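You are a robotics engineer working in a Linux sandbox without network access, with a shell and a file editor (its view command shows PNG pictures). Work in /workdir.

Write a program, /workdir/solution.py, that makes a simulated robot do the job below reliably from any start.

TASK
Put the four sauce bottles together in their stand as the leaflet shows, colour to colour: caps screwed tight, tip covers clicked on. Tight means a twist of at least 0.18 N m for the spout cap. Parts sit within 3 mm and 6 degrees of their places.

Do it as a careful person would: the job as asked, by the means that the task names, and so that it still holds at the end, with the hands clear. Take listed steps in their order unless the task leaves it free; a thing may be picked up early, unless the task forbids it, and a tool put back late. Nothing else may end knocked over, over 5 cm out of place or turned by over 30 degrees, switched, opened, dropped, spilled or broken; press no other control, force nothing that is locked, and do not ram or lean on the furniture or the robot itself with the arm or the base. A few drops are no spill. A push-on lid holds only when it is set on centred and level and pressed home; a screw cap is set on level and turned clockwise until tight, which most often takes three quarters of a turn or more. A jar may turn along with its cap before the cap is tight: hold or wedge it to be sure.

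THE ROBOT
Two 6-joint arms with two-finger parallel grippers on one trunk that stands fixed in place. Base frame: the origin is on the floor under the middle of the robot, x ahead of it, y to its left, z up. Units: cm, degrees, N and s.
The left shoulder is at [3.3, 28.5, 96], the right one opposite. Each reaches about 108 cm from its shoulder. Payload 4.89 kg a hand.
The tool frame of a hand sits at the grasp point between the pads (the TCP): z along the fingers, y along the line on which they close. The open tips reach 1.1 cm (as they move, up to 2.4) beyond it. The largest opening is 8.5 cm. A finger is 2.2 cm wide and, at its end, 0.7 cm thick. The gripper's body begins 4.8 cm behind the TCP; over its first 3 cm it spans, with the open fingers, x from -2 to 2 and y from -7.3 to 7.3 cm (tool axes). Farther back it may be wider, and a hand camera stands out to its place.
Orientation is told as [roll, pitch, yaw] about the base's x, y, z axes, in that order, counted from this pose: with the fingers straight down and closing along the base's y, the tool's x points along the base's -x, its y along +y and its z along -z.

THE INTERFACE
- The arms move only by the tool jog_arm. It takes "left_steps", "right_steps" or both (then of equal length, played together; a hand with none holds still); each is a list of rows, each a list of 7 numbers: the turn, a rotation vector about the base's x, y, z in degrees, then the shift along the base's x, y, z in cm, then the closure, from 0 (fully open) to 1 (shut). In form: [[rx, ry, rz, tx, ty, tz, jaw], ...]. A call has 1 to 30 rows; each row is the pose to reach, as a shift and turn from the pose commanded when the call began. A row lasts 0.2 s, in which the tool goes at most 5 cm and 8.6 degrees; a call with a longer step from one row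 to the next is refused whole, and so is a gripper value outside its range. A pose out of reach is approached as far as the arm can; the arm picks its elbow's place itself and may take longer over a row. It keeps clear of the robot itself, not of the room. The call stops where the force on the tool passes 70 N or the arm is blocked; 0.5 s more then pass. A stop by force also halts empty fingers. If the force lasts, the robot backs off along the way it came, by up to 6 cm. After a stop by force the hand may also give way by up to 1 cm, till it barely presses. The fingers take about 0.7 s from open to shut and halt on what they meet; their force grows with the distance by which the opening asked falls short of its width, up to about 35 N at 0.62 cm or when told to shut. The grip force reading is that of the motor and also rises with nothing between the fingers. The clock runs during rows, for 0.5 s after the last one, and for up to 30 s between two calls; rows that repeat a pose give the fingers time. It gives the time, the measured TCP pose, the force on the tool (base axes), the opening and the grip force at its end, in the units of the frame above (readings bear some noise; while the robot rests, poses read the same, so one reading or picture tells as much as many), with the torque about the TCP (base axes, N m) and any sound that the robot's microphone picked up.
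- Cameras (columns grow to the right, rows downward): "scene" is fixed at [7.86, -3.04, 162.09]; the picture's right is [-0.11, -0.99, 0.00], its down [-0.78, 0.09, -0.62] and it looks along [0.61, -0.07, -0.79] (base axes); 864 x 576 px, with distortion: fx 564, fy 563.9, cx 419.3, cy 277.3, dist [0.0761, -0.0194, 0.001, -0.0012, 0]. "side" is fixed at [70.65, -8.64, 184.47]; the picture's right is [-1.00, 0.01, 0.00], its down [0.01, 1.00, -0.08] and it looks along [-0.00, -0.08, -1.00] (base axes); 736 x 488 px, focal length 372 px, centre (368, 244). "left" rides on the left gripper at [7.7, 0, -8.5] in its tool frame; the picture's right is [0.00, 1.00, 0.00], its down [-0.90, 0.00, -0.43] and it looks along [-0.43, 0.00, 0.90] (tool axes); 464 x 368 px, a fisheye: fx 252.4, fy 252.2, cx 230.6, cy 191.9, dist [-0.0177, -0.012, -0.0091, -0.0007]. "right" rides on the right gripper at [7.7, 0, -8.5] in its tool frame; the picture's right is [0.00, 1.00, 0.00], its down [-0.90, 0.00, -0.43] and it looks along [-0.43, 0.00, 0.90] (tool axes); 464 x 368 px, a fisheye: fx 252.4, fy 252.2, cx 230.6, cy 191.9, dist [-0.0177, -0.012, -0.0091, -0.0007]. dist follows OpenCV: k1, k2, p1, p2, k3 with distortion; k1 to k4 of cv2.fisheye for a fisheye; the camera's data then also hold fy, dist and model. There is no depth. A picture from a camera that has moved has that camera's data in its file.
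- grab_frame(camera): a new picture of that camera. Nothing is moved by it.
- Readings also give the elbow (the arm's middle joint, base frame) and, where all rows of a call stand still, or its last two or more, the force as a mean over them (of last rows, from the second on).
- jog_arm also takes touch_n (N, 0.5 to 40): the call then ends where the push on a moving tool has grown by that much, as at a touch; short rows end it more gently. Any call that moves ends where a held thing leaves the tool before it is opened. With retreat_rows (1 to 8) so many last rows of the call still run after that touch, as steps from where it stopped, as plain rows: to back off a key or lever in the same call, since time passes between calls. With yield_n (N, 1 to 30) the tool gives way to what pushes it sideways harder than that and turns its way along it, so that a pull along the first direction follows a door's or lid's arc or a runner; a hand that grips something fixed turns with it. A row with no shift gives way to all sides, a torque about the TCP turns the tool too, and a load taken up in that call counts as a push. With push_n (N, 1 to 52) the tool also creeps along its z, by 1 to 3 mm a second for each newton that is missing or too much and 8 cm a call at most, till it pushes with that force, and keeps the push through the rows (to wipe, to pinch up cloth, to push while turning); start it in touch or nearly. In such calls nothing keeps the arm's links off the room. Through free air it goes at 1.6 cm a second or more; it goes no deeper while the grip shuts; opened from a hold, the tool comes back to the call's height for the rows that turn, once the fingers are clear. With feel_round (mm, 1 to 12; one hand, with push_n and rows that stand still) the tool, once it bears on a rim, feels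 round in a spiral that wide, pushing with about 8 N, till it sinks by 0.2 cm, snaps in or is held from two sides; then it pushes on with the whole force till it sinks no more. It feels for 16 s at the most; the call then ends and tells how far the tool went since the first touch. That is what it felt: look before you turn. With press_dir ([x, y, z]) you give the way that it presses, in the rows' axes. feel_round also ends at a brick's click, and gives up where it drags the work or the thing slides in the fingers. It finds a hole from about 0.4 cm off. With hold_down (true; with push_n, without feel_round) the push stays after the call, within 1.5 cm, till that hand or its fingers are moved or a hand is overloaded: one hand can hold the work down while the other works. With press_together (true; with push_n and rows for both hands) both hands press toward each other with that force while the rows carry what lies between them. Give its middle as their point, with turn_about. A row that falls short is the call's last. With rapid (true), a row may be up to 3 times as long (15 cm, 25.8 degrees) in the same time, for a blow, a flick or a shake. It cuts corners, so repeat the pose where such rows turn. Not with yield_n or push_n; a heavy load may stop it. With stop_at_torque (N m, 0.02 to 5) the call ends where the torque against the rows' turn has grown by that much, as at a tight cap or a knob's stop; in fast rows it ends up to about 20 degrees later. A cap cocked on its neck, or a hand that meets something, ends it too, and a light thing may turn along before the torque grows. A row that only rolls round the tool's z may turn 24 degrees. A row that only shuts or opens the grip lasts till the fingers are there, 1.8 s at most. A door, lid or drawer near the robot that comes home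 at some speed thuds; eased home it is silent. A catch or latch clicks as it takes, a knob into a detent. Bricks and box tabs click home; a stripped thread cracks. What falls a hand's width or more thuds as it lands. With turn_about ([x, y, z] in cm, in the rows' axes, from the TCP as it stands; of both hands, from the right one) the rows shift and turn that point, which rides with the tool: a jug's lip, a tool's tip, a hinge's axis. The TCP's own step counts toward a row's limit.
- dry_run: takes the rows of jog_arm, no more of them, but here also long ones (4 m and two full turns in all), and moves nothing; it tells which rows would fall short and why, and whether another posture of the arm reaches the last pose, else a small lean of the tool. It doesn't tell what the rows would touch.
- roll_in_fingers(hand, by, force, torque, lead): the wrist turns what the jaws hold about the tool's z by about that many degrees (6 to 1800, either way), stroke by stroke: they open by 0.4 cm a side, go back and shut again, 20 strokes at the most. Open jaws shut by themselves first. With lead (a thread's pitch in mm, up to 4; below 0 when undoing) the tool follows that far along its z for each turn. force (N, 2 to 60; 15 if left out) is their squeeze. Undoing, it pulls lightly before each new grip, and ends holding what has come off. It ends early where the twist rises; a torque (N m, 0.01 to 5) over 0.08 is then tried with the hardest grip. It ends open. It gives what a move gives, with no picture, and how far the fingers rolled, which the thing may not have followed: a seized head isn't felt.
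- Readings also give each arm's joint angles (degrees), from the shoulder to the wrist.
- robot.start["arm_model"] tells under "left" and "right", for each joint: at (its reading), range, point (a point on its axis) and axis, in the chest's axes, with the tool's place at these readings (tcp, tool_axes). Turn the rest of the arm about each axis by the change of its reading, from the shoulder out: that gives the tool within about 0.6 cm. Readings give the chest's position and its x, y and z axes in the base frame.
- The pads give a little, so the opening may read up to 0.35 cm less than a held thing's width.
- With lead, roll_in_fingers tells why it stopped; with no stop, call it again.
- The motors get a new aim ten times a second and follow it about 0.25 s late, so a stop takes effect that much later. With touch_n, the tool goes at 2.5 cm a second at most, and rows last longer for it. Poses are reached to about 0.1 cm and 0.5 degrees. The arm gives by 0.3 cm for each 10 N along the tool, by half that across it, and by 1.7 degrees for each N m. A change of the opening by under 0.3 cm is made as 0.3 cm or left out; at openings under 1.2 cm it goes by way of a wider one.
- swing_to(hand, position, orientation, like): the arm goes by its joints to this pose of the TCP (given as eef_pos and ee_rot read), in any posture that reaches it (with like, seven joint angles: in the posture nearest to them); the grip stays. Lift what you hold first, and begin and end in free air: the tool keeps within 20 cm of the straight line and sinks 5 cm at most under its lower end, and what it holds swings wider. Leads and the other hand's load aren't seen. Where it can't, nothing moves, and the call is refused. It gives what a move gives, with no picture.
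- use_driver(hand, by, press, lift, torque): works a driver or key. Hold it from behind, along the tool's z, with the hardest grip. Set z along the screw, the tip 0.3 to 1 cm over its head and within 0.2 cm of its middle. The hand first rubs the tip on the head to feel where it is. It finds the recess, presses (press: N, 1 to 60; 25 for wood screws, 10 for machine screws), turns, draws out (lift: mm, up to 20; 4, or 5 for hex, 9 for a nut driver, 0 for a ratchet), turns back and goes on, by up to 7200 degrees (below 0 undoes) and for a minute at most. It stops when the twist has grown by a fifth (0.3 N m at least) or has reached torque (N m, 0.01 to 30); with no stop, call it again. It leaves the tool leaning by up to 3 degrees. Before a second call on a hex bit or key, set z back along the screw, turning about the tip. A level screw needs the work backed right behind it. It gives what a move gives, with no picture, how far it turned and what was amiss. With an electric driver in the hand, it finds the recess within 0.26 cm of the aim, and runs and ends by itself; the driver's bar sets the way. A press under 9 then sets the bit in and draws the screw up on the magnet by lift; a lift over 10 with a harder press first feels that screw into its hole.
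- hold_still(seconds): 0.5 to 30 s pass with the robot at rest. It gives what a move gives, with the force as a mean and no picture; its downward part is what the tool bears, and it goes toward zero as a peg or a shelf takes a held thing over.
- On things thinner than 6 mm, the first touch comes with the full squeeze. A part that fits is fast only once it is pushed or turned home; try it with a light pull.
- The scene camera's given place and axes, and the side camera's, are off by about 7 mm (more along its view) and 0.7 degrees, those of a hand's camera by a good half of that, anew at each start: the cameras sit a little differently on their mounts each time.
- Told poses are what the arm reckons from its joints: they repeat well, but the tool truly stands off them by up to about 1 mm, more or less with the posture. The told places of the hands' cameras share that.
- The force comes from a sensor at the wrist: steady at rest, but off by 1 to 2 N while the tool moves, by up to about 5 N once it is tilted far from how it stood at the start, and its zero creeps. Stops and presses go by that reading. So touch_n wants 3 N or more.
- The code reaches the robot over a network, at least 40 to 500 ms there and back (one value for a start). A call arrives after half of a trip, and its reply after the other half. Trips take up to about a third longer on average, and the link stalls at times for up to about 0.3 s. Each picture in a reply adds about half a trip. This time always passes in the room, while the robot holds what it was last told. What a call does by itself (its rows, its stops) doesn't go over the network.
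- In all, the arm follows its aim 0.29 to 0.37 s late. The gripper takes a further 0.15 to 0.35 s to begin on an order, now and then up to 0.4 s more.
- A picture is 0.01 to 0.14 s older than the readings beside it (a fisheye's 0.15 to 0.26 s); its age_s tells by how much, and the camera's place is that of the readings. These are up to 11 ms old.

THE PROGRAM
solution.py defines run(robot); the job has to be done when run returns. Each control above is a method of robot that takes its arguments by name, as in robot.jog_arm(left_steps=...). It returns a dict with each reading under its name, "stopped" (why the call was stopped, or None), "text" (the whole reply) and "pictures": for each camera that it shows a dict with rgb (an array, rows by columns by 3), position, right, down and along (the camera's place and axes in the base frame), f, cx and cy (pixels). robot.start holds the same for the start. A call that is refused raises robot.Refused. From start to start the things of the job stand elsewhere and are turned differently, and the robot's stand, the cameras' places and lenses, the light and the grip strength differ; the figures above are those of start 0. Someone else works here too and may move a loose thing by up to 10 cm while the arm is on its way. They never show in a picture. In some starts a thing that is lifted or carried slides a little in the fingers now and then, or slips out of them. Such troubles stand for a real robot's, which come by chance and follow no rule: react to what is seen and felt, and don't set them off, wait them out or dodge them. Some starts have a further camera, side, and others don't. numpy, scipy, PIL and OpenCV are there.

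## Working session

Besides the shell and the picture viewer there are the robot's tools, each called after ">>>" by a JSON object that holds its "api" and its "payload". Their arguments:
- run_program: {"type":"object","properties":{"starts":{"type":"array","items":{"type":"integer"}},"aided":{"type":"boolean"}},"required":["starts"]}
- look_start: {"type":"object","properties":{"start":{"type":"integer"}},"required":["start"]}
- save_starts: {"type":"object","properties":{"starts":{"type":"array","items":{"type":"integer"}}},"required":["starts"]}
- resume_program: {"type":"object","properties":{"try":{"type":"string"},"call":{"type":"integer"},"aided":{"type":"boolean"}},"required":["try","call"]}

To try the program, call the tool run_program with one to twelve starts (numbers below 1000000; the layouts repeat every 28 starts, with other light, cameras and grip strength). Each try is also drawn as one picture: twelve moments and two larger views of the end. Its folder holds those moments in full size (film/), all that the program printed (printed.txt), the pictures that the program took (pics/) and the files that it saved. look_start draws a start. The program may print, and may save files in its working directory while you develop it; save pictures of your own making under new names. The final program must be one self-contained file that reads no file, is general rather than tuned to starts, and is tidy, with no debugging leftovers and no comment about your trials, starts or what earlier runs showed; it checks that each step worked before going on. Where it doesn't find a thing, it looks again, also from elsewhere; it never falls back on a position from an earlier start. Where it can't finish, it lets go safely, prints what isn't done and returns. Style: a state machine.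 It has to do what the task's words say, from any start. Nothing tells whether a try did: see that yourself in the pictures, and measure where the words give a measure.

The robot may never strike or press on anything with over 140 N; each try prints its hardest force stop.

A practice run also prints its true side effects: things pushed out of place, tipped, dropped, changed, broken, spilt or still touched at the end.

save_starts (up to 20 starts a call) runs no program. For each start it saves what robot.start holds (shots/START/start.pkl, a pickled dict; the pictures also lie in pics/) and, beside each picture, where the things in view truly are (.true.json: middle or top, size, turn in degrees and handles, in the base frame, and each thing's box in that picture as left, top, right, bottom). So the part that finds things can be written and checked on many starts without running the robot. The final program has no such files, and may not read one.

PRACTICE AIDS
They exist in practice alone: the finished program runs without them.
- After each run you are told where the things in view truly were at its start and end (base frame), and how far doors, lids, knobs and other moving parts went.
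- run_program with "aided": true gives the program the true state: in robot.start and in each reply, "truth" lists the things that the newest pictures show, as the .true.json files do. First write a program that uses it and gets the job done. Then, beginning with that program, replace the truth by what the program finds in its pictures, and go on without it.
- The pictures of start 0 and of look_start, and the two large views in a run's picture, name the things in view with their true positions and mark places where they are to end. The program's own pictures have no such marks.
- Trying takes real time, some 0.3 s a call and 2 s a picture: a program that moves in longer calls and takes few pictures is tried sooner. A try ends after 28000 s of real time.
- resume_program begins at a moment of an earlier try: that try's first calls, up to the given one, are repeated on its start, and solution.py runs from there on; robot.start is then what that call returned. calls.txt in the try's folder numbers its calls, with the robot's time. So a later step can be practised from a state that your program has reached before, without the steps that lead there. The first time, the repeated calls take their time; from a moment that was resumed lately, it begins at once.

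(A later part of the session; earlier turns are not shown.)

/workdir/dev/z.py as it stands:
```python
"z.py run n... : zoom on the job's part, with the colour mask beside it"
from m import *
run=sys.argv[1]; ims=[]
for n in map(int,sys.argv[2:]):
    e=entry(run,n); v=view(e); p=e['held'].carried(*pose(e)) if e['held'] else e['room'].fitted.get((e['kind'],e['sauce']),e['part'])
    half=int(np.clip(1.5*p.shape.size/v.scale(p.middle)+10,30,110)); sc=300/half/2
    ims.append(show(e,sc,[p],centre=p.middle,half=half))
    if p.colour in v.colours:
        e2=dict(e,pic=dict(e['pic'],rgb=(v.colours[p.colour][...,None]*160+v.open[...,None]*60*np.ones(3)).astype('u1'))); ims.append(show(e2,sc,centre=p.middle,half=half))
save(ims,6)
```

```bash
cd /workdir/dev && cat src/6_*; cat harness.py
```

```text
# --------------------------------------------------------------------------- moving the arms

PARKED = {"right": Pose(np.array([30.0, -55.0, 112.0]), aim(0)), "left": Pose(np.array([30.0, 55.0, 112.0]), aim(0))}
ROW_SHIFT, ROW_TURN, ROW_ROLL, ROWS_PER_CALL = 3.5, 7.0, 18.0, 20
TRAVEL_MARGIN, APPROACH = 1.5, 4.5


class Link:
    """The robot, its newest readings, and the sounds that it has heard."""

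    def __init__(self, robot):
        self.robot, self.reply, self.sounds = robot, robot.start, []

    def jog(self, **arguments):
        try:
            self.reply = self.robot.jog_arm(**arguments)
        except self.robot.Refused as refusal:
            raise Setback(f"a move was refused: {refusal}") from None
        self.sounds += [line for line in self.reply["text"].splitlines() if line.startswith("heard")]

    def heard(self, sound):
        return any(sound in line for line in self.sounds)


def line(start, goal, step=ROW_SHIFT):
    """Poses along the straight way between two poses."""
    distance, angle = start.gap(goal)
    count = int(max(distance / step, angle / ROW_TURN)) + 1
    rotation, shift = turn_vector(goal.rotation @ start.rotation.T), goal.position - start.position
    return [Pose(start.position + shift * share, turn(rotation * share) @ start.rotation)
            for share in np.arange(1, count + 1) / count]


class Arm:
    """One arm with its gripper and its camera."""

    def __init__(self, link, hand, room):
        self.link, self.hand, self.room = link, hand, room
        self.other = self.lens = None
        self.opening = FULL_OPENING
        self.held = self.held_width = None

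    def reading(self, name):
        return np.array(self.link.reply[f"{self.hand}_{name}"], float)

    @property
    def pose(self):
        rotation = Rotation.from_euler("xyz", self.reading("ee_rot"), degrees=True).as_matrix()
        return Pose(self.reading("eef_pos"), rotation @ FINGERS_DOWN)

    @property
    def width(self):
        return float(self.reading("opening"))

    @property
    def load(self):
        """The held part in the base frame."""
        return self.held.carried(*self.pose)

    def torque_about(self, axis):
        """The torque on the hand about an upright axis."""
        lever = (self.pose.position - axis) / 100
        return (self.reading("wrist_torque") + np.cross(lever, self.reading("wrist_force")))[2]

    def joints(self, pose):
        found = posture(self.hand, *pose)
        return found.joints if found else None

    # ---- room to move

    def balls(self, pose, opening, held=None):
        """The arm, the hand and what it holds as balls; None if the pose is out of reach."""
        found = posture(self.hand, *pose)
        if found is None:
            return None
        outline = hand_balls(round(opening, 1))
        return np.vstack([found.balls, placed(np.vstack([outline, held.balls()]) if held else outline, *pose)])

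    def clearance(self, poses, opening, held=None, skip=(), other=None):
        """For each pose the free distance to things and to the ground; other is the other arm as balls."""
        bodies = [self.balls(pose, opening, held) for pose in poses]
        if any(body is None for body in bodies):
            return np.full((2, len(poses)), -np.inf)
        points, radii = np.array(bodies)[..., :3], bodies[0][:, 3]
        things = self.room.to_things(points, skip)
        if other is not None:
            things = np.minimum(things, (norm(points[..., None, :] - other[:, :3]) - other[:, 3]).min(-1) - 0.7)
        return np.array([(things - radii).min(-1), (self.room.to_ground(points) - radii).min(-1)])

    def body(self):
        return self.balls(self.pose, self.width, self.held)

    def joint_path(self, poses):
        """Poses at most a row apart that lead through the given ones with even joint speeds."""
        path = []
        for start, goal in zip(poses, poses[1:]):
            first, last = self.joints(start), self.joints(goal)
            rough = [pose_of(self.hand, joints) for joints in np.linspace(first, last, 9)]
            gaps = np.array([a.gap(b) for a, b in zip(rough, rough[1:])]).max(0) / (ROW_SHIFT, ROW_TURN)
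            if gaps.max() > 1e-3:
                between = np.linspace(first, last, int(gaps.max() * 8) + 2)[1:-1]
                path += [pose_of(self.hand, joints) for joints in between] + [goal, goal]
        return path or [poses[-1]]

    def raised(self, pose, level):
        """A pose lifted until hand and load are above a level, and drawn in as far as the reach asks."""
        body = self.balls(pose, self.width, self.held)
        rise = max(level - (body[:, 2] - body[:, 3]).min(), 0)
        inward = unit((ARM_BASE[self.hand] - pose.position) * FLAT)
        candidates = (pose.shifted(UP * rise + inward * pull) for pull in np.arange(0, 25, 1.5))
        return next((candidate for candidate in candidates if self.joints(candidate) is not None), pose)

    def detours(self, start, goal):
        """Lists of poses to go by, the plainest first."""
        if norm((goal.position - start.position) * FLAT) < 7.5 and start.gap(goal)[1] < 25:
            yield []
        cruise = max([part.middle[2] + part.shape.size for part in self.room.loose] + [78.0]) + 1.5
        for level in sorted({cruise} | {level for level in (83.0, 88.0, 93.0, 97.0, 102.0) if level > cruise}):
            yield [self.raised(start, level), self.raised(goal, level)]
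        for level, back in product((cruise, 93.0, 102.0), (8.0, 16.0)):
            vias = [self.raised(start, level), self.raised(goal, level)]
            for way in (-self.room.stand.v, unit((ARM_BASE[self.hand] - goal.position) * FLAT)):
                drawn = [via.shifted(way * back) for via in vias]
                for middle in (drawn[:1], drawn[1:], drawn):
                    yield [vias[0], *middle, vias[1]]
                yield [vias[0], drawn[1], goal.shifted(way * back)]
                yield [start.shifted(way * back), drawn[0], vias[1]]

    def route(self, goal):
        """A free way to a pose; the margin may be smaller only close to its ends."""
        start = self.pose
        if self.joints(start) is None or self.joints(goal) is None:
            return line(start, goal)
        if self.room.stand is None:
            return self.joint_path([start, goal])
        opening, other = max(self.width, self.opening), self.other.body()
        for vias in self.detours(start, goal):
            if any(self.joints(via) is None for via in vias):
                continue
            path = self.joint_path([start, *vias, goal])
            fine = [start] + [pose for a, b in zip([start] + path, path) for pose in line(a, b, 1.8)]
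            free = self.clearance(fine, opening, self.held, other=other).min(0)
            run = np.cumsum([0] + [norm(b.position - a.position) for a, b in zip(fine, fine[1:])])
            needed = np.minimum(np.minimum(free[0] + 0.1 * run, free[-1] + 0.1 * (run[-1] - run)) - 0.3, TRAVEL_MARGIN)
            if np.isfinite(free).all() and (free >= needed).all():
                return path
        raise Setback(f"the {self.hand} arm has no free way")

    # ---- moves

    def jog(self, rows, **options):
        """Play rows of (turn, shift); tells why they were stopped, if they were."""
        closure = 1 - self.opening / FULL_OPENING
        steps = [[float(value) for value in (*rotation, *shift, closure)] for rotation, shift in rows]
        self.link.jog(**{f"{self.hand}_steps": steps}, **options)
        if self.held and self.width < self.held_width - 0.45:
            raise Setback(f"the {self.held} has slipped")
        return self.link.reply["stopped"]

    def follow(self, path, **options):
        for first in range(0, len(path), ROWS_PER_CALL):
            position, rotation = self.pose
            stop = self.jog([(turn_vector(pose.rotation @ rotation.T), pose.position - position)
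                             for pose in path[first:first + ROWS_PER_CALL]], **options)
            if stop:
                return stop
        return None

    def shift(self, offset, step=2.0, **options):
        """Move by an offset from the pose that was last commanded."""
        count = min(int(norm(offset) / step) + 1, 28)
        return self.jog([(np.zeros(3), offset * min(n / count, 1)) for n in range(1, count + 2)], **options)

    def back_off(self, offset):
        """Move clear of a contact; a stop on the way does not keep the hand there."""
        goal = self.pose.shifted(offset)
        if self.shift(offset):
            self.follow(line(self.pose, goal, 2.0))

    def glide(self, goal, touch=6.0):
        """Go straight to a pose, gently; tells whether it was reached without a touch."""
        self.follow(line(self.pose, goal, 1.5) + [goal], touch_n=touch)
        return self.pose.gap(goal)[0] < 0.3

    def settle(self, goal):
        """Go to a pose close by, as exactly as the arm can."""
        for _ in range(2):
            distance, angle = self.pose.gap(goal)
            if distance < 0.08 and angle < 0.6:
                break
            if self.follow(line(self.pose, goal, 2.0) + [goal]):
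                raise Setback(f"the {self.hand} hand met something")

    def travel(self, goal, opening=None):
        if opening is not None:
            self.opening = opening
        for _ in range(2):
            stop = self.follow(self.route(goal) + [goal])
            if stop and "held thing" not in stop:
                raise Setback(f"the {self.hand} arm was stopped on its way: {stop}")
            distance, angle = self.pose.gap(goal)
            if distance < 0.5 and angle < 2:
                return
        raise Setback(f"the {self.hand} arm did not get to its place")

    def room_to_turn(self, axis, way):
        """How far the hand can turn about an upright axis, counterclockwise if way is 1 and clockwise if it is -1."""
        start, before = self.pose, self.joints(self.pose)
        skip = [part for part in self.room.parts if norm((part.middle - axis) * FLAT) < 1]
        for angle in range(10, 330, 10):
            pose = start.turned(UP * way * angle, axis)
            joints = self.joints(pose)
            if (joints is None or abs(joints[5]) > JOINT_RANGE[5, 1] - 6 or abs(joints - before).max() > 30
                    or self.clearance([pose], max(self.width, self.opening), skip=skip).min() < 0.1):
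                break
            before = joints
        return angle - 10

    def twist(self, angle, axis, step=None, **options):
        """Turn about an upright axis; tells why it was stopped, if it was."""
        step = step or (ROW_ROLL if self.pose.lean < 1.8 else ROW_TURN)
        for part in np.diff(np.linspace(0, angle, int(abs(angle) / step / 27) + 2)):
            count = int(abs(part) / step) + 1
            pivot = [float(value) for value in (axis - self.pose.position) * FLAT]
            stop = self.jog([(UP * part * min(n / count, 1), np.zeros(3)) for n in range(1, count + 3)],
                            turn_about=pivot, **options)
            if stop:
                return stop
        return None

    def feel_down(self, depth, step=0.12, force=4):
        """Go down by up to a depth; tells whether the hand or its load has touched something."""
        return bool(self.shift(-UP * depth, step, touch_n=force))

    def withdraw(self):
        """Move up and back, out of the place where the fingers have worked."""
        self.back_off(APPROACH * unit(UP - self.pose.rotation[:, 2]))

    def park(self):
        if self.pose.gap(PARKED[self.hand])[0] > 2:
            self.travel(PARKED[self.hand])

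    def grip(self, opening):
        self.opening = opening
        self.jog([(np.zeros(3), np.zeros(3))] * 3)

    def release(self, opening):
        self.held = None
        self.grip(opening)

    def still_holds(self):
        """Shut the fingers again; tells whether they find something between them."""
        self.held_width = 0.0
        self.grip(0.0)
        self.held_width = self.width
        return self.width > 0.2

    # ---- pictures

    def picture(self):
        return self.link.robot.grab_frame(camera=self.hand)["pictures"][self.hand]

    def look(self):
        return View(self.picture(), self.lens, self.width)

    def look_at(self, point, spots, skip=(), side=None):
        """Look at a point from a free place that puts it at one of some spots of the tool frame.

        If side is given, the camera is to look from that direction.
        """
        outward, now = azimuth_of(point - ARM_BASE[self.hand]), self.joints(self.pose)
        leans = [(0, 0)] + [(lean, outward + off) for lean in (15, 30, 45) for off in (0, -50, 50)]
        options = []
        for (rank, spot), (lean, toward), yaw in product(enumerate(spots), leans, range(0, 360, 30)):
            rotation = aim(yaw, lean, toward)
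            pose = Pose(point - rotation @ spot, rotation)
            joints = self.joints(pose)
            if joints is not None:
                cost = rank + lean / 20 + abs(joints[5]) / 120 + (0 if now is None else abs(joints - now).max() / 200)
                cost += (abs(angle_between(pose.eye - point, UP) - 22) if side is None
                         else angle_between((pose.eye - point) * FLAT, side)) / 25
                options.append((cost, len(options), pose))
        for _, _, pose in sorted(options):
            if (self.clearance([pose], FULL_OPENING, self.held, other=self.other.body()).min() > TRAVEL_MARGIN
                    and not self.room.hides(pose.eye, point, skip)):
                self.travel(pose, None if self.held else max(self.opening, 6.0))
                return self.look()
        raise Setback(f"the {self.hand} hand has no place to look from")
"""Development wrapper: logs calls, pictures and truth, saves the job at each step for resuming."""
import sys, os, pickle, time, traceback, glob
sys.path.insert(0,'/workdir/dev')
import numpy as np
import sol as S
np.set_printoptions(precision=2,suppress=True,linewidth=200)
class Proxy:
    def __init__(s,r,n=0):
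        s.r=r; s.start=r.start; s.Refused=r.Refused; s.n=n; s.calls=open('trace.txt','w'); s.job=None; s.state=''; s.last=r.start; s.k=0; s.t0=time.time()
        os.makedirs('log',exist_ok=True)
    def jog_arm(s,**kw):
        s.k+=1
        if s.k>s.most or time.time()-s.t0>s.secs: raise Stop
        L=s.r.jog_arm(**kw); s.n+=1; s.last=L
        h='left' if 'left_steps' in kw else 'right'; rows=kw[h+'_steps']
        ex=[l for l in L['text'].split('\n') if l.startswith('heard')]
        print(s.n,s.state,h[0],len(rows),np.round(rows[-1],2),{k:(np.round(v,2) if k=='turn_about' else v) for k,v in kw.items() if 'steps' not in k},'->',L[h+'_eef_pos'],L[h+'_ee_rot'],'F',L[h+'_wrist_force'],'T',L[h+'_wrist_torque'],'w',L[h+'_opening'],L['stopped'] or '',ex or '','t',L['t'],file=s.calls,flush=True)
        if (ex and 'snap' not in ex[0]) or 'held thing' in str(L['stopped']): print('   ',s.n,s.state,ex,L['stopped'])
        return L
    def grab_frame(s,camera):
        r=s.r.grab_frame(camera=camera); s.n+=1
        j=s.job; a=[a for a in j.arms if a.hand==camera][0]
        e=dict(tag=f'{s.n} {s.state} {j.sauce} {j.kind}',n=s.n,state=s.state,cam=camera,pic=r['pictures'][camera],truth=r.get('truth'),read={k:v for k,v in s.last.items() if k not in('pictures','text','truth')},kind=j.kind,sauce=j.sauce,part=j.part,held=a.held,room=j.room,mount=None if a.lens is None else (a.lens.mount,a.lens.white))
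        pickle.dump(e,open(f'log/{s.n:04d}.pkl','wb')); print(s.n,s.state,'picture',camera,file=s.calls,flush=True)
        return r
STATES='survey next_step find_part search pick_up set_aside bring set_on let_go push_seal run_down click_on check_fit hold_bottle tighten recover finish give_up'.split()
class Stop(Exception): pass
def run(robot,resume=None,until=None,limit=None,verbose=True,most=1800,secs=4000,only=None):
    P=Proxy(robot); P.most=most; P.secs=secs; job=S.Job(P); P.job=job
    if resume:
        d=pickle.load(open(glob.glob(f'/workdir/runs/{resume[0]}*/log/job{resume[1]:04d}.pkl')[0],'rb')); P.n=resume[1]
        job.room.__dict__.update(d['room'].__dict__); job.tight=d['tight']
        for a,(lens,op) in zip(job.arms,d['arms']): a.lens=lens; a.opening=op
    def wrap(name):
        f=getattr(S.Job,name)
        def g():
            P.state=name
            if name=='next_step':
                pickle.dump(dict(room=job.room,tight=job.tight,arms=[(a.lens,a.opening) for a in job.arms]),open(f'log/job{P.n:04d}.pkl','wb'))
            n=P.n; r=f(job)
            if name=='next_step':
                if verbose: print(f'[{P.n}] {job.sauce} {job.kind} t={P.last["t"]}',flush=True)
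                if until and job.kind==until: raise Stop
            if name=='find_part' and job.grasp and verbose and r and r.__name__=='pick_up':
                g=job.grasp; print('   ',n,job.part.middle,'tilt %.0f az %.0f'%(job.part.tilt,S.azimuth_of(job.part.axis)),g.arm.hand,g.purpose,S.HOLDS[job.kind].index(g.hold),'lean %.0f'%g.pose.lean)
            if name=='survey' and only:
                def hard(x):
                    G=[S.plan_grasp(job.arms,p,x) for p in job.room.loose if p.colour==x and p.kind in('cap','cover')]
                    return max(g.cost if g else 99 for g in G)
                job.abandoned=set(sorted(S.SAUCES,key=hard)[:4-only])
            if name=='search': print('   ',n,'search')
            if limit and sum(job.setbacks.values())>=limit: raise Stop
            return r
        g.__name__=name; setattr(job,name,g)
    for n in [n for n in dir(S.Job) if n in STATES or n in getattr(S,'MORE',())]: wrap(n)
    if resume: job.survey=job.next_step
    try: job.run()
    except Stop: print('stopped by harness')
    except Exception: traceback.print_exc(file=sys.stdout)
    print('calls',P.n,'t',P.last['t'],'cpu %.0f'%time.process_time(),'setbacks',sum(job.setbacks.values()))
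```

```bash
cd /workdir/dev && cat src/7_*
```

```text
# --------------------------------------------------------------------------- planning grasps

# Where the pads take a part: the height over its base, its width there, the opening to come with, how far
# the tips reach past that point, by how much they close askew of straight across it, and whether the hold
# is firm enough to turn the part over. The first hold of each kind is the one to fit it with. Holds that
# stop short of the point are for a part that lies against a rim: the fingers feel their way further down.
Hold = namedtuple("Hold", "height width opening depth skew firm", defaults=[0, False])
HOLDS = {
    "bottle": (Hold(12.4, 3.4, 5.5, 0.7, firm=True), Hold(9.3, 5.0, 6.6, 1.2, firm=True)),
    "seal": (Hold(0.25, 0.75, 1.6, 0.25, firm=True),),
    "valve": (Hold(1.55, 1.2, 3.0, 0.42, firm=True), Hold(0.72, 3.5, 4.8, 0.5, firm=True)),
    "cap": (Hold(1.5, 4.5, 5.7, 0.9, firm=True), Hold(1.1, 4.8, 6.2, 0.9, 26), Hold(4.1, 2.2, 3.6, 0.6),
            Hold(4.1, 2.2, 3.8, 0.6, 40)),
    "cover": (Hold(0.95, 1.32, 2.7, 0.58, firm=True), Hold(0.9, 1.8, 3.0, 0.5, 90), Hold(0.9, 1.9, 3.2, 0.5, 25),
              Hold(0.9, 2.1, 3.3, 0.5, 55), Hold(0.9, 1.8, 2.8, -0.3, 90), Hold(0.9, 1.3, 2.4, -0.3)),
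}
SEAL_OFFSET = 1.88
RIGHTS_ITSELF = {"bottle": 0, "seal": 0, "valve": 50, "cap": 25, "cover": 0}  # from this tilt, when let go
MOST_LEAN, GROUND_GAP = 55.0, 0.1
# Where the held part hovers for the last look: how far over the top of what it goes on, and how far beside it.
HOVER = {"bottle": (1.5, 0.0), "seal": (4.0, 3.0), "valve": (4.0, 2.5), "cap": (4.5, 2.7), "cover": (3.0, 4.5)}
TOPS = {"bottle": 3.8, "seal": 13.0, "valve": 13.0, "cap": 14.3, "cover": 17.25}  # over the cup's floor

# purpose is "fit", "raise" (stand it up on a free spot) or "move" (lay it down where it is easier to take).
Grasp = namedtuple("Grasp", "arm hold pose approach held purpose cost")
Drop = namedtuple("Drop", "pose part")


def tidied(part):
    """The part with a tilt that is within the noise of a plain one set to that."""
    for tilt in (0, 90, 180):
        if abs(part.tilt - tilt) < 7:
            return part.moved(part.middle, sin(radians(tilt)) * unit(part.axis * FLAT) + cos(radians(tilt)) * UP)
    return part


def orientations(part, hold, level):
    """Tool orientations whose pads fit a hold; level is a direction to count from for an upright part."""
    first = unit(np.cross(part.axis, UP)) if abs(part.axis[2]) < 0.999 else level
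    if hold.skew:
        closings = [turn(UP * angle) @ first for angle in {hold.skew, 180 - hold.skew, 180 + hold.skew, 360 - hold.skew}]
    else:
        closings = [turn(part.axis * angle) @ first for angle in range(0, 360, 15)]
    for closing in closings:
        if abs(closing[2]) < 0.52:
            for pitch in span(60, 7.5):
                forward = turn(closing * pitch) @ unit(closing * closing[2] - UP)
                yield np.array([np.cross(closing, forward), closing, forward]).T


def grip_pose(part, hold, rotation, to_ground, side=0):
    """The pose that has a hold's point between the pads, the fingers clear of ground and part; None if there is none."""
    point = part.point(hold.height) + rotation[:, 1] * side * SEAL_OFFSET
    tip = reach_of_tips(hold.width)
    fingers = np.vstack([hand_balls(round(hold.width + 0.3, 1)), hand_balls(hold.opening)])
    fingers = fingers[fingers[:, 2] > -4]
    in_line = rotation[:, 2] @ part.axis < -0.999
    aside, rise = grid(span(0 if in_line else 0.8, 0.2), np.arange(0, 0.9, 0.08)).T[..., None]
    positions = point - rotation[:, 2] * (tip - hold.depth) + aside * rotation[:, 0] + rise * UP
    off_middle, _, along = ((point - positions) @ rotation).T
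    usable = (np.abs(off_middle) <= 0.85) & (tip - along >= min(0.6 * hold.depth, 0.33, hold.depth - 0.1))
    positions = positions[usable][np.argsort((np.abs(off_middle) + 2 * rise[:, 0])[usable])]
    points = positions[:, None] + fingers[:, :3] @ rotation.T
    free = to_ground(points) if part.kind == "seal" else np.minimum(to_ground(points), part.distance(points))
    positions = positions[(free - fingers[:, 3]).min(1) >= GROUND_GAP]
    return Pose(positions[0], rotation) if len(positions) else None


def centred(held, hold, side):
    """A part in the tool frame, as the closing pads have lined it up."""
    axis = held.axis if hold.skew else unit(held.axis * [1, 0, 1])
    point = held.point(hold.height) * [1, 0, 1] - [0, side * SEAL_OFFSET, 0]
    return held.moved(point + axis * (held.shape.height / 2 - hold.height), axis)


def strain(joints):
    """A cost for joints near the ends of their ranges."""
    spare = np.minimum(joints - JOINT_RANGE[:, 0], JOINT_RANGE[:, 1] - joints)
    return np.maximum(1 - spare / 12, 0).sum() * 1.5 + abs(joints[5]) / 200


def upright(rotation, held):
    """The nearest tool orientation in which a held part's axis points up."""
    return turn(swing(rotation @ held.axis, UP)) @ rotation


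def hover_over(held, rotation, seat):
    """The pose from which the camera sees both a held part and its seat."""
    over, beside = HOVER[held.kind]
    middle = at_height(seat.middle, CUP_FLOOR + TOPS[held.kind] + over + held.shape.height / 2)
    if rotation[2, 0] > -0.3:
        middle -= unit(rotation[:, 0] * FLAT) * beside
    return Pose(middle - rotation @ held.middle, rotation)


def over_cover(rotation, cover):
    """The pose in which the shut finger tips, pointing straight down, touch a fitted cover."""
    return Pose(cover.top + UP * reach_of_tips(0.0), turn(swing(rotation[:, 2], -UP)) @ rotation)


def plan_fitting(arm, held, sauce):
    """The orientation in which a held part goes into its seat best; None if there is none."""
    room, options = arm.room, []
    seat = room.seat(held.kind, sauce)
    for yaw in range(0, 360, 15):
        rotation = upright(aim(room.stand.yaw + yaw), held)
        final, hover = Pose(seat.middle - rotation @ held.middle, rotation), hover_over(held, rotation, seat)
        poses = [final, hover] + ([over_cover(rotation, seat).shifted(UP * 3)] if held.kind == "cover" else [])
        joints = [arm.joints(pose) for pose in poses]
        if all(entry is not None for entry in joints):
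            off_front = angle_between((rotation[:, 0] - 2 * rotation[:, 2]) * FLAT, -room.stand.v)
            options.append((max(map(strain, joints)) + off_front / 60, yaw, final, hover))
    width = HOLDS[held.kind][0].opening
    for _, _, final, hover in sorted(options):
        if (arm.clearance([final, hover], width, skip=room.stack(sauce)).min() > 0.4
                and arm.clearance([hover], width, held).min() > 0.8):
            return final.rotation
    return None


def free_spots(room, part):
    """Places with much room round them that the right hand reaches from straight above, the best first."""
    spots = table_map(room, TABLE_TOP)[::5, ::5]
    spots[..., 2] = room.floor_under(spots)
    free = np.minimum(room.to_things(spots + UP, [part]), room.to_steps(spots) + 1.5)
    free = np.minimum(free, room.inside_table(spots) - 1.5)
    reach = norm((spots - ARM_BASE["right"]) * FLAT)
    score = np.minimum(free, 8) + 3 - norm((spots - part.middle) * FLAT) / 40 - np.maximum(reach - 74, 0) / 8
    return peaks(score * (free > part.shape.radius + 2.2) * (reach > 48) * (reach < 86), spots, 0, 5)[:8]


def plan_drop(arm, held, hold, rotation, part, sauce, follow_up):
    """Where and how to set down a part that is held in an orientation; None if there is no good way.

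    With follow_up it must be possible to take the part from there and get on with it.
    """
    for spot in free_spots(arm.room, part):
        options = []
        for yaw in range(0, 360, 20):
            turned = turn(UP * yaw) @ rotation
            pose = Pose(spot - turned @ held.middle, turned)
            body = placed(np.vstack([hand_balls(hold.opening), hand_balls(round(hold.width, 1)), held.balls()]), *pose)
            pose = pose.shifted(UP * (spot[2] + GROUND_GAP - (body[:, 2] - body[:, 3]).min()))
            joints = arm.joints(pose)
            if joints is not None:
                top_end = (turned @ held.axis) * FLAT
                options.append((strain(joints) - top_end @ unit(ARM_BASE["right"] - spot), yaw, pose))
        tried = 0
        for _, _, pose in sorted(options):
            things, ground = arm.clearance([pose, pose.shifted(UP * APPROACH)], hold.opening, held, [part]).min(1)
            if things < 1.0 or ground < 0:
                continue
            lying = held.carried(*pose)
            if lying.tilt <= RIGHTS_ITSELF[part.kind] + 1:
                lying = lying.moved(lying.point(0) + UP * lying.shape.height / 2, UP)
            lying = lying.resting_on(spot[2])
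            if not follow_up or plan_grasp([arm if arm.hand == "right" else arm.other], lying, sauce, part):
                return Drop(pose, lying)
            tried += 1
            if tried == 3:
                break
    return None


def drop_rotation(grasp_rotation, held, purpose):
    """The orientation, apart from its yaw, in which a held part is set down."""
    if purpose == "move":
        return grasp_rotation
    rotation = upright(FINGERS_DOWN, held)
    excess = max(angle_between(rotation[:, 2], -UP) - MOST_LEAN, 0)
    return turn(unit(np.cross(rotation[:, 2], -UP)) * excess) @ rotation


def purposes(part, hold, rotation):
    """What a grasp can be good for, with a cost for each."""
    slant = angle_between(rotation[:, 2], -part.axis)
    if hold == HOLDS[part.kind][0] and slant <= (MOST_LEAN if part.kind == "cover" else 1):
        yield "fit", (slant / 40) ** 2 + (1.5 if rotation[:, 0] @ part.axis < -0.2 else 0)
    if hold.firm and slant <= MOST_LEAN + RIGHTS_ITSELF[part.kind]:
        yield "raise", 6 + (min(slant, MOST_LEAN) / 40) ** 2 + max(slant - MOST_LEAN, 0) / 12
    elif hold.firm and part.tilt > 150 and slant < MOST_LEAN + 100:
        yield "raise", 6 + slant / 20
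    if part.tilt > 10 or not hold.firm:
        yield "move", 20


def plan_grasp(arms, part, sauce, instead_of=None):
    """The best way to take a part; None if there is none.

    instead_of is the part's present self when this looks ahead to a place where it is to be laid.
    """
    room, skip, part = arms[0].room, [part, instead_of], tidied(part)
    options = []
    for rank, hold in enumerate(HOLDS[part.kind]):
        for rotation in orientations(part, hold, room.table.v):
            cost = 2 * rank + (angle_between(rotation[:, 2], -UP) / 40) ** 2 + 6 * abs(rotation[2, 1])
            if part.kind == "seal":
                cost += 3 * abs(rotation[:, 1] @ room.table.u)
            for (purpose, extra), arm, side in product(purposes(part, hold, rotation), arms,
                                                       (1, -1) if part.kind == "seal" else (0,)):
                if purpose != "move" or not instead_of:
                    total = cost + extra + (2 if arm.hand == "left" else 0)
                    options.append((total, len(options), arm, hold, rotation, side, purpose))
    best = None
    for cost, _, arm, hold, rotation, side, purpose in sorted(options):
        if best and cost >= best.cost:
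            break
        if arm.joints(Pose(part.point(hold.height) - rotation[:, 2] * 1.5, rotation)) is None:
            continue
        pose = grip_pose(part, hold, rotation, room.to_ground, side)
        if pose is None:
            continue
        approach = pose.shifted(APPROACH * unit(UP - rotation[:, 2]))
        things, ground = arm.clearance(line(approach, pose, 1.2) + [approach], hold.opening, skip=skip).min(1)
        if things < 0.15 or ground < 0.05:
            continue
        now = arm.joints(arm.pose)
        cost += 3 * max(1.2 - things, 0) + max(strain(arm.joints(entry)) for entry in (pose, approach))
        cost += 0 if now is None else abs(arm.joints(approach) - now).max() / 150
        cost += abs((part.point(hold.height) - pose.position) @ rotation[:, 0])
        cost += sum(4 for way, place in room.failed_grasps if way == hold and np.less(place.gap(pose), (2.0, 25)).all())
        if best and cost >= best.cost:
            continue
        held = centred(part.relative_to(*pose), hold, side)
        if purpose == "fit":
            possible = plan_fitting(arm, held, sauce) is not None
        else:
            possible = plan_drop(arm, held, hold, drop_rotation(rotation, held, purpose), instead_of or skip[0], sauce,
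                                 follow_up=purpose == "move")
        if possible:
            best = Grasp(arm, hold, pose, approach, held, purpose, cost)
    return best


# The hand that holds a bottle comes from the front, leaning over its camera; the other twists the cap from above.
BODY_HEIGHT, BODY_OPENING, BODY_GRIP, STROKE = 79.8, 5.8, 4.6, 60.0
Teamwork = namedtuple("Teamwork", "holder body before twister skirt above")


def plan_tightening(arms, sauce):
    """How one hand can hold a bottle while the other twists its cap; None if they cannot."""
    room, hold = arms[0].room, HOLDS["cap"][0]
    cap, stack = room.seat("cap", sauce), room.stack(sauce)
    for holder, twister in (arms, arms[::-1]):
        for lean, depth in product((62, 68, 56), (1.2, 1.5)):
            rotation = aim(room.stand.yaw + 90, lean, room.stand.yaw + 90)
            body = Pose(at_height(cap.middle, BODY_HEIGHT) - room.stand.v * depth, rotation)
            before = body.shifted(-7 * rotation[:, 2])
            if holder.clearance(line(before, body, 1.5) + [before], BODY_OPENING, skip=stack).min() < 0.1:
                continue
            outward, options = azimuth_of(cap.middle - ARM_BASE[twister.hand]), []
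            for slant, off, flip in product(range(0, 41, 5), range(0, 360, 15), (0, 180)):
                rotation = aim(outward + off + flip, slant, outward + off)
                skirt = Pose(cap.point(hold.height) - rotation[:, 2] * (reach_of_tips(hold.width) - hold.depth), rotation)
                poses = [skirt.turned(-UP * angle, cap.middle) for angle in np.linspace(0, STROKE + 15, 6)]
                poses += [pose.shifted(UP * 6) for pose in poses[::5]]
                joints = [twister.joints(pose) for pose in poses]
                if all(entry is not None for entry in joints) and np.abs(np.diff(joints[:6], axis=0)).max() < 40:
                    options.append((slant / 15 + max(map(strain, joints)), len(options), poses))
            for _, _, poses in sorted(options):
                if twister.clearance(poses, hold.opening, skip=stack, other=holder.balls(body, BODY_OPENING)).min() > 0.2:
                    return Teamwork(holder, body, before, twister, poses[0], poses[6])
    return None
```

```bash
cd /workdir/dev && cat src/8_*
```

```text
# ------------------------------------------------------------------------------------ the job

# For the look over the table: x, y, yaw and lean of each hand, high over everything.
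SURVEY = {"left": ((44, 24, 45, 0), (58, 28, 10, 0), (62, 6, 0, 0)),
          "right": ((52, -10, 45, 0), (70, -16, 45, 0), (76, -36, 10, 0), (86, -22, -10, 20))}
SURVEY_HEIGHT = 107.0
CLOSE_LOOK = ((1, 0, 8), (-0.5, 0, 14), (-2, 0, 20))
WIDE_LOOK = ((0, 0, 18), (0, 0, 24), (0, 0, 12))
GOES_ON = {"seal": "bottle", "valve": "bottle", "cap": "valve", "cover": "cap"}
# Over the part's final place: where it meets the rim if it is off centre, and below what it has gone in.
ENTRY = {"bottle": (3.8, 0.6), "seal": (2.0, 2.3), "valve": (0.65, 0.35), "cap": (1.45, 1.1), "cover": (0.95, 0.55)}
NUDGES = [np.zeros(3)] + [radius * heading(angle + 100 * radius) for radius, step in ((0.17, 90), (0.33, 60))
                          for angle in range(0, 360, step)]
THREAD_TURN, THREAD_DROP, TIGHT_TORQUE = 1180.0, 0.6, 0.28
MOST_SETBACKS, MOST_LOOKS = 8, 16


class Job:
    """The state machine: each state is a method that returns the next state."""

    def __init__(self, robot):
        self.link, self.room = Link(robot), Room()
        self.arms = right, left = [Arm(self.link, hand, self.room) for hand in HANDS]
        right.other, left.other = left, right
        self.tight, self.abandoned = set(), set()
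        self.setbacks, self.looks = Counter(), Counter()
        self.kind = self.sauce = self.part = self.grasp = self.first_look = self.teamwork = None

    def run(self):
        state = self.survey
        while state:
            try:
                state = state()
            except Setback as setback:
                print(f"Setback in {state.__name__}: {setback}.")
                self.setbacks[self.step] += 1
                state = self.recover if self.setbacks[self.step] < MOST_SETBACKS else self.give_up

    @property
    def step(self):
        return self.kind, self.sauce

    @property
    def arm(self):
        return self.grasp.arm

    @property
    def seat(self):
        return self.room.seat(*self.step)

    def steps_left(self):
        """What is still to be done, in the leaflet's order."""
        done = set(self.room.fitted) | {("twist", sauce) for sauce in self.tight}
        steps = product(("bottle", "seal", "valve", "cap", "twist", "cover"), self.room.order or SAUCES)
        return [step for step in steps if step not in done]

    def next_step(self):
        """Choose what to do next; a step that keeps failing lets the others of its kind go first."""
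        steps = [(kind, sauce) for kind, sauce in self.steps_left() if sauce not in self.abandoned]
        if not steps:
            return self.finish
        self.kind, self.sauce = min(steps, key=lambda step: (step[0] != steps[0][0], self.setbacks[step] // 2))
        self.part = self.grasp = None
        return self.hold_bottle if self.kind == "twist" else self.find_part

    # ---- looking

    def look_over_table(self):
        views = []
        for arm in self.arms[::-1]:
            arm.other.park()
            pictures = []
            for x, y, yaw, lean in SURVEY[arm.hand]:
                arm.travel(Pose(np.array([x, y, SURVEY_HEIGHT]), aim(yaw, lean, yaw)), FULL_OPENING)
                pictures.append(arm.picture())
            if arm.lens is None:
                arm.lens = Lens(pictures[0])
                arm.lens.calibrate(pictures)
            views += [View(picture, arm.lens, FULL_OPENING) for picture in pictures]
        return views

    def survey(self):
        """Find the stand, what surrounds it, and all parts."""
        room = self.room
        for arm in self.arms:
            if arm.pose.position[2] < SURVEY_HEIGHT:
                arm.back_off(np.array([-3, 0, SURVEY_HEIGHT + 3 - arm.pose.position[2]]))
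        views = self.look_over_table()
        found = find_stand(views)
        if found is None:
            raise Setback("the stand is not in view")
        room.table, room.table_width = find_table(views, found[0])
        room.leaflet = find_leaflet(views, room.table, room.table_width)
        room.trays = find_trays(views, room)
        room.stand, room.order = found
        for kind in SEATS:
            for colour, count in Counter(colour_of(kind, sauce) for sauce in SAUCES).items():
                room.loose += detect(views, room, kind, colour, count)
        room.ribs = [Frame(at_height(part.middle, TABLE_TOP), room.table.yaw)
                     for part in room.loose if part.kind == "seal"]
        return self.next_step

    def locate_stand(self, arm):
        """Find the stand anew, from several places in front of it."""
        room, views = self.room, []
        for along in (0, 9, -9):
            point = room.stand.point([along, 0, 7])
            views.append(arm.look_at(point, ((0, 0, 22), (0, 0, 28)), room.parts, -room.stand.v))
            found = find_stand(views)
            if found:
                room.move_stand(found[0])
                return
        raise Setback("the stand is not in view")

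    def find_part(self):
        """Choose a part for this step and have a close look at it; each further look comes from another side."""
        room, colour = self.room, colour_of(*self.step)
        self.looks[self.step] += 1
        if self.looks[self.step] > MOST_LOOKS:
            return self.give_up
        parts = [part for part in room.loose if (part.kind, part.colour) == (self.kind, colour)]
        if not parts:
            return self.search
        plans = [(plan_grasp(self.arms, part, self.sauce), part) for part in parts]
        grasp, self.part = min(plans, key=lambda plan: plan[0].cost if plan[0] else np.inf)
        arm = grasp.arm if grasp else min(self.arms, key=lambda arm: norm(self.part.middle - ARM_BASE[arm.hand]))
        arm.other.park()
        point = self.part.top if self.kind == "bottle" and self.part.tilt < 10 else self.part.middle
        side = heading(137 * self.looks[self.step]) if self.looks[self.step] > 3 else None
        self.first_look = arm.look_at(point, CLOSE_LOOK, [self.part], side)
        if not self.update_part([self.first_look]):
            return self.search
        self.plan(self.arms)
        return self.pick_up

    def update_part(self, views):
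        """Take over where pictures show the part; tells whether they do."""
        seen = refit(self.part, views, self.room)
        self.room.loose.remove(self.part)
        if seen:
            self.part = seen
            self.room.loose.append(seen)
        return seen is not None

    def search(self):
        """Look for a part that is missing: round its last place, then all over the table."""
        room, colour = self.room, colour_of(*self.step)

        def look(place, side=None):
            arm = min(self.arms, key=lambda arm: norm(place - ARM_BASE[arm.hand]) + 15 * (arm.hand == "left"))
            with suppress(Setback):
                arm.other.park()
                return [arm.look_at(place, WIDE_LOOK, side=side)]
            return []

        def lookouts():
            if self.part:
                place = at_height(self.part.middle, TABLE_TOP + (SHOULDER if self.kind == "bottle" else 0))
                yield look(place, -room.stand.v) + look(place, room.stand.u)
            yield self.look_over_table()
            for u, v in product((-12, 12), (-9, 9)):
                yield look(room.stand.point([u, v, 0]))

        for views in lookouts():
            found = views and detect(views, room, self.kind, colour, 1)
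            if found:
                room.loose += found
                return self.find_part
        raise Setback(f"the {colour} {self.kind} is nowhere to be seen")

    # ---- taking and bringing

    def plan(self, arms):
        self.grasp = plan_grasp(arms, self.part, self.sauce)
        if self.grasp is None:
            raise Setback(f"there is no way to take the {self.part}")
        return self.grasp

    def pick_up(self):
        """Go to the part, see that it is still there, and take it."""
        arm = self.arm
        arm.other.park()
        arm.travel(self.grasp.approach, self.grasp.hold.opening)
        view, before = arm.look(), self.part
        if not self.update_part([view]):
            return self.search
        if norm(self.part.middle - before.middle) > 0.8 or not self.update_part([view, self.first_look]):
            raise Setback(f"the {before} has moved")
        grasp = self.plan([arm])
        if np.greater(arm.pose.gap(grasp.approach), (1.0, 6)).any():
            arm.travel(grasp.approach, grasp.hold.opening)
        if arm.opening != grasp.hold.opening:
            arm.grip(grasp.hold.opening)
        arm.settle(grasp.approach)
        if not arm.glide(grasp.pose):
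            raise Setback(f"the fingers met something on their way to the {self.part}")
        if grasp.hold.depth < 0:
            arm.feel_down(0.7, step=0.06)
        else:
            arm.settle(grasp.pose)
        arm.grip(0.0)
        if abs(arm.width - grasp.hold.width) > (0.3 if grasp.hold.firm else 0.8):
            raise Setback(f"the fingers have closed to {arm.width} cm on the {self.part}")
        self.room.loose.remove(self.part)
        arm.held, arm.held_width = grasp.held, arm.width
        arm.withdraw()
        return self.bring if grasp.purpose == "fit" else self.set_aside

    def set_aside(self):
        """Set the held part down where it can be taken better."""
        arm, hold, moving = self.arm, self.grasp.hold, self.grasp.purpose == "move"
        rotation = drop_rotation(arm.pose.rotation, arm.held, "move" if moving else "raise")
        drop = (moving and plan_drop(arm, arm.held, hold, rotation, self.part, self.sauce, True)
                or plan_drop(arm, arm.held, hold, rotation, self.part, self.sauce, False))
        if drop is None:
            raise Setback(f"there is no free spot for the {self.part}")
        arm.travel(drop.pose.shifted(UP * APPROACH))
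        if not arm.feel_down(APPROACH - 1.2, step=0.5):
            arm.feel_down(2.2, step=0.15)
        self.part = drop.part
        self.room.loose.append(drop.part)
        arm.release(hold.opening)
        arm.withdraw()
        return self.find_part

    def bring(self):
        """Carry the part over its seat and see exactly where both are."""
        arm = self.arm
        for _ in range(4):
            rotation = plan_fitting(arm, arm.held, self.sauce)
            if rotation is None:
                return self.set_aside
            arm.travel(hover_over(arm.held, rotation, self.seat))
            view, held, seat = arm.look(), arm.held, self.seat
            if not self.see_seat(view):
                self.locate_stand(arm)
                continue
            load = refit_held(arm.load, view, arm.pose.rotation)
            if load is None:
                raise Setback(f"the {held} is not seen between the fingers")
            arm.held = load.relative_to(*arm.pose)
            if (norm(arm.held.middle - held.middle) < 0.5 and angle_between(arm.held.axis, held.axis) < 8
                    and norm(self.seat.middle - seat.middle) < 0.8):
                return self.set_on
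        raise Setback(f"the {self.part} and its seat do not keep their places")

    def see_seat(self, view):
        """Take over where a picture shows what the part goes on; tells whether it does."""
        room = self.room
        if self.kind != "cover":
            stand = refine_stand([view], room.stand)
            cover = label_cover([view], stand.point(LABEL_SPOTS))[range(4), [SAUCES.index(name) for name in room.order]]
            if np.sort(cover)[2] < 0.45:
                return False
            if self.kind == "bottle" or norm(stand.origin - room.stand.origin) > 0.5:
                room.move_stand(stand)
        if self.kind == "bottle":
            return True
        point = locate_fitted(room.fitted[GOES_ON[self.kind], self.sauce], view)
        if point is not None:
            room.move_stack(self.sauce, point)
        return point is not None

    # ---- fitting

    def set_on(self):
        """Lower the part into its seat; where it meets a rim, try right beside."""
        arm, seat = self.arm, self.seat
        rim, inside = ENTRY[self.kind]
        rotation = upright(arm.pose.rotation, arm.held)
        home = Pose(seat.middle - rotation @ arm.held.middle, rotation)
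        self.link.sounds.clear()
        arm.settle(Pose(at_height(home.position, arm.pose.position[2]), rotation))
        for nudge in NUDGES:
            arm.settle(home.shifted(nudge + UP * (rim + 0.45)))
            arm.feel_down(rim + 0.8, step=0.2 if self.kind == "bottle" else 0.12)
            if arm.load.middle[2] - seat.middle[2] < inside:
                self.room.fitted[self.step] = seat
                if self.kind != "seal":
                    self.room.move_stack(self.sauce, arm.load.middle)
                return {"seal": self.push_seal, "cap": self.run_down, "cover": self.click_on}.get(self.kind, self.let_go)
            arm.back_off(UP * 0.5)
        raise Setback(f"the {self.part} does not go into its seat")

    def let_go(self):
        self.arm.release(self.grasp.hold.opening)
        self.arm.withdraw()
        return self.check_fit

    def push_seal(self):
        """Let the seal drop on the neck and push it down to the shoulder with the finger tips on either side."""
        arm, seal = self.arm, self.seat
        arm.release(self.grasp.hold.opening)
        arm.back_off(UP * 2.0)
        arm.opening = 2 * NECK_RADIUS + 0.3
        home = Pose(seal.top + UP * reach_of_tips(arm.opening), turn(swing(arm.pose.rotation[:, 2], -UP)) @ arm.pose.rotation)
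        for yaw in (0, 60, -60):
            pose = home.turned(UP * yaw, seal.middle)
            if arm.joints(pose) is None:
                continue
            arm.settle(pose.shifted(UP * 2.6))
            for force in (18, 30, 40):
                arm.feel_down(arm.pose.position[2] - home.position[2] + 0.04 * force, step=0.2, force=force)
                excess = arm.pose.position[2] - home.position[2]
                if excess < 0.1:
                    break
            arm.back_off(UP * 6.0)
            if excess < 0.2:
                return self.check_fit
        raise Setback("the seal does not go down to the shoulder")

    def run_down(self):
        """Screw the cap down to its stop, stroke by stroke, pushing lightly so that the thread takes."""
        arm, hold, cap = self.arm, self.grasp.hold, self.seat
        regrip = cap.point(hold.height + 0.3) + UP * (reach_of_tips(hold.width) - hold.depth)
        arm.held, turned, sunk = None, 0.0, 0.0
        for stroke in range(12):
            angle, height = min(arm.room_to_turn(cap.middle, -1), max(THREAD_TURN - turned, 150)), arm.pose.position[2]
            arm.twist(-angle, cap.middle, push_n=12 if stroke < 6 else 20)
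            turned, sunk = turned + angle, sunk + height - arm.pose.position[2]
            arm.grip(hold.opening - 0.3)
            if turned > THREAD_TURN - 30 and sunk > THREAD_DROP:
                arm.back_off(UP * 6.0)
                return self.check_fit
            arm.shift(UP * 0.7)
            arm.twist(min(arm.room_to_turn(cap.middle, 1), max(THREAD_TURN - turned, 150)), cap.middle)
            arm.settle(Pose(regrip, turn(swing(arm.pose.rotation[:, 2], -UP)) @ arm.pose.rotation))
            arm.grip(0.0)
            if abs(arm.width - hold.width) > 0.3:
                break
        raise Setback("the cap does not go down its thread")

    def click_on(self):
        """Let go of the cover and press it home with the shut finger tips."""
        arm = self.arm
        arm.feel_down(0.4, step=0.1, force=7)
        arm.release(self.grasp.hold.opening)
        arm.withdraw()
        home = over_cover(arm.pose.rotation, self.seat)
        arm.travel(home.shifted(UP * 3.0), 0.0)
        arm.settle(home.shifted(UP * 1.0))
        touched = arm.feel_down(1.5)
        for force in (26, 38, 52) if touched else ():
            if not self.link.heard("snap"):
                arm.jog([(np.zeros(3), np.zeros(3))] * 10, push_n=force)
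        excess = arm.pose.position[2] - home.position[2]
        arm.back_off(UP * 5.0)
        if not touched or not self.link.heard("snap") and abs(excess) > 0.25:
            raise Setback("the cover has not clicked on")
        return self.check_fit

    def check_fit(self):
        """See that the part sits in its place, from further sides if need be."""
        arm, room = self.arm, self.room
        part = room.fitted[self.step]
        arm.grip(6.0)
        for side in (None, -room.stand.v, room.stand.u):
            view = arm.look() if side is None else arm.look_at(part.top, CLOSE_LOOK, room.stack(self.sauce), side)
            point = locate_fitted(part, view)
            if point is not None and norm((point - part.middle) * FLAT) < 0.5:
                return self.next_step
        raise Setback(f"the {part} is not seen in its place")

    # ---- tightening

    def hold_bottle(self):
        """Bring both hands to a bottle, see that it is where it was, and take it by its body."""
        for _ in range(3):
            plan = self.teamwork = plan_tightening(self.arms, self.sauce)
            if plan is None:
                raise Setback("the hands cannot both get at the bottle")
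            plan.twister.park()
            plan.holder.travel(plan.before, BODY_OPENING)
            plan.twister.travel(plan.above, HOLDS["cap"][0].opening)
            cap = self.room.fitted["cap", self.sauce]
            point = locate_fitted(cap, plan.twister.look())
            if point is not None and norm((point - cap.middle) * FLAT) < 0.45:
                if not plan.holder.glide(plan.body):
                    raise Setback("the fingers met something on their way to the bottle")
                plan.holder.grip(BODY_GRIP)
                return self.tighten
            if point is None:
                plan.twister.park()
                self.locate_stand(plan.holder)
            else:
                self.room.move_stack(self.sauce, point)
        raise Setback(f"the {self.sauce} cap is not seen in its place")

    def tighten(self):
        """Twist the cap of the held bottle until it is tight."""
        plan, axis = self.teamwork, self.room.seat("cap", self.sauce).middle
        twister = plan.twister
        if not twister.glide(plan.skirt):
            raise Setback("the fingers met something on their way to the cap")
        for _ in range(20):
            tight = self.twist_cap(twister, axis)
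            twister.grip(HOLDS["cap"][0].opening)
            if tight:
                self.tight.add(self.sauce)
                twister.back_off(UP * 6.0)
                plan.holder.grip(BODY_OPENING)
                plan.holder.back_off(plan.before.position - plan.body.position)
                return self.next_step
            twister.twist(turn_vector(plan.skirt.rotation @ twister.pose.rotation.T)[2], axis)
            twister.settle(plan.skirt)
        raise Setback("the cap does not get tight")

    def twist_cap(self, arm, axis):
        """One stroke on a cap, in small steps wherever it may be at its stop; tells whether it has become tight."""
        start, idle, small_steps = arm.pose, arm.torque_about(axis), 4
        arm.grip(0.0)
        if abs(arm.width - HOLDS["cap"][0].width) > 0.3:
            raise Setback("the fingers have missed the cap")
        for _ in range(40):
            left = STROKE - start.gap(arm.pose)[1]
            if small_steps and left > -12:
                arm.twist(-2.0, axis)
                small_steps -= 1
            elif left > 4 and arm.twist(-left, axis, step=3.0, stop_at_torque=0.09):
                small_steps = 6
            else:
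                break
            torque = arm.torque_about(axis) - idle
            if torque >= TIGHT_TORQUE:
                return True
            small_steps = max(small_steps, 3 * (torque > 0.09))
        return False

    # ---- setbacks and endings

    def recover(self):
        """Get the hands empty and clear, so that the step can begin anew."""
        room = self.room
        if self.grasp:
            room.failed_grasps.append((self.grasp.hold, self.grasp.pose))
        unseated = room.fitted.pop(self.step, None)
        for arm in self.arms:
            if arm.held and arm.still_holds():
                arm.back_off(UP * 3.0)
                return self.set_aside
        lost = next((arm.load for arm in self.arms if arm.held), None)
        self.clear_hands()
        if unseated and not lost:
            room.loose.append(unseated)
        if lost:
            self.part = lost
            return self.search
        return self.next_step if room.stand else self.survey

    def clear_hands(self):
        for arm in sorted(self.arms, key=lambda arm: -arm.pose.position[2]):
            arm.held = None
            if arm.pose.position[2] < 100:
                arm.grip(min(arm.width + 1.2, FULL_OPENING))
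                arm.withdraw()

    def give_up(self):
        """Leave this bottle unfinished: put down what is held, and go on with the others."""
        self.abandoned.add(self.sauce)
        for arm in self.arms:
            with suppress(Setback):
                if arm.held and arm.still_holds():
                    self.set_aside()
            with suppress(Setback):
                if arm.held:
                    arm.feel_down(arm.load.lowest - TABLE_TOP + 1, step=1.0)
        with suppress(Setback):
            self.clear_hands()
        return self.next_step if self.room.stand else self.finish

    def finish(self):
        for arm in self.arms:
            with suppress(Setback):
                arm.park()
        names = {"twist": "tightening of the cap"}
        left = [f"{names.get(kind, kind)} ({sauce})" for kind, sauce in self.steps_left()]
        print("Not done: " + ", ".join(left) + "." if left else "All four bottles are put together.")


def run(robot):
    Job(robot).run()
```

```bash
cd /workdir/dev && ls ../runs | tail -5; cat ../runs/035_start29/printed.txt | tail -30; python z.py 035_start29 189; cp ../tmp/a.png ../tmp/b.png; python m.py 035_start29 2 1 189
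```

```text
034_start0
035_start29
035_start31
035_start41
035_start51
[160] yellow cover t=349.6
    160 [ 91.81 -26.39  73.26] tilt 90 az 138 right move 4 lean 0
    177 [58.96  4.21 72.66] tilt 90 az -163 right fit 0 lean 45
Setback in bring: the yellow cover is not seen between the fingers.
Traceback (most recent call last):
  File "/workdir/dev/harness.py", line 57, in run
    try: job.run()
         ~~~~~~~^^
  File "/workdir/dev/sol.py", line 1684, in run
    state = state()
  File "/workdir/dev/harness.py", line 40, in g
    n=P.n; r=f(job)
             ~^^^^^
  File "/workdir/dev/sol.py", line 1781, in find_part
    self.first_look = arm.look_at(point, CLOSE_LOOK, [self.part], side)
                      ~~~~~~~~~~~^^^^^^^^^^^^^^^^^^^^^^^^^^^^^^^^^^^^^^
  File "/workdir/dev/sol.py", line 1382, in look_at
    return self.look()
           ~~~~~~~~~^^
  File "/workdir/dev/sol.py", line 1359, in look
    return View(self.picture(), self.lens, self.width)
                ~~~~~~~~~~~~^^
  File "/workdir/dev/sol.py", line 1356, in picture
    return self.link.robot.grab_frame(camera=self.hand)["pictures"][self.hand]
           ~~~~~~~~~~~~~~~~~~~~~~~~~~^^^^^^^^^^^^^^^^^^
  File "/workdir/dev/harness.py", line 24, in grab_frame
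    pickle.dump(e,open(f'log/{s.n:04d}.pkl','wb')); print(s.n,s.state,'picture',camera,file=s.calls,flush=True)
    ~~~~~~~~~~~^^^^^^^^^^^^^^^^^^^^^^^^^^^^^^^^^^^
TypeError: cannot pickle 'TextIOWrapper' instances
calls 200 t 445.8 cpu 30 setbacks 1
```

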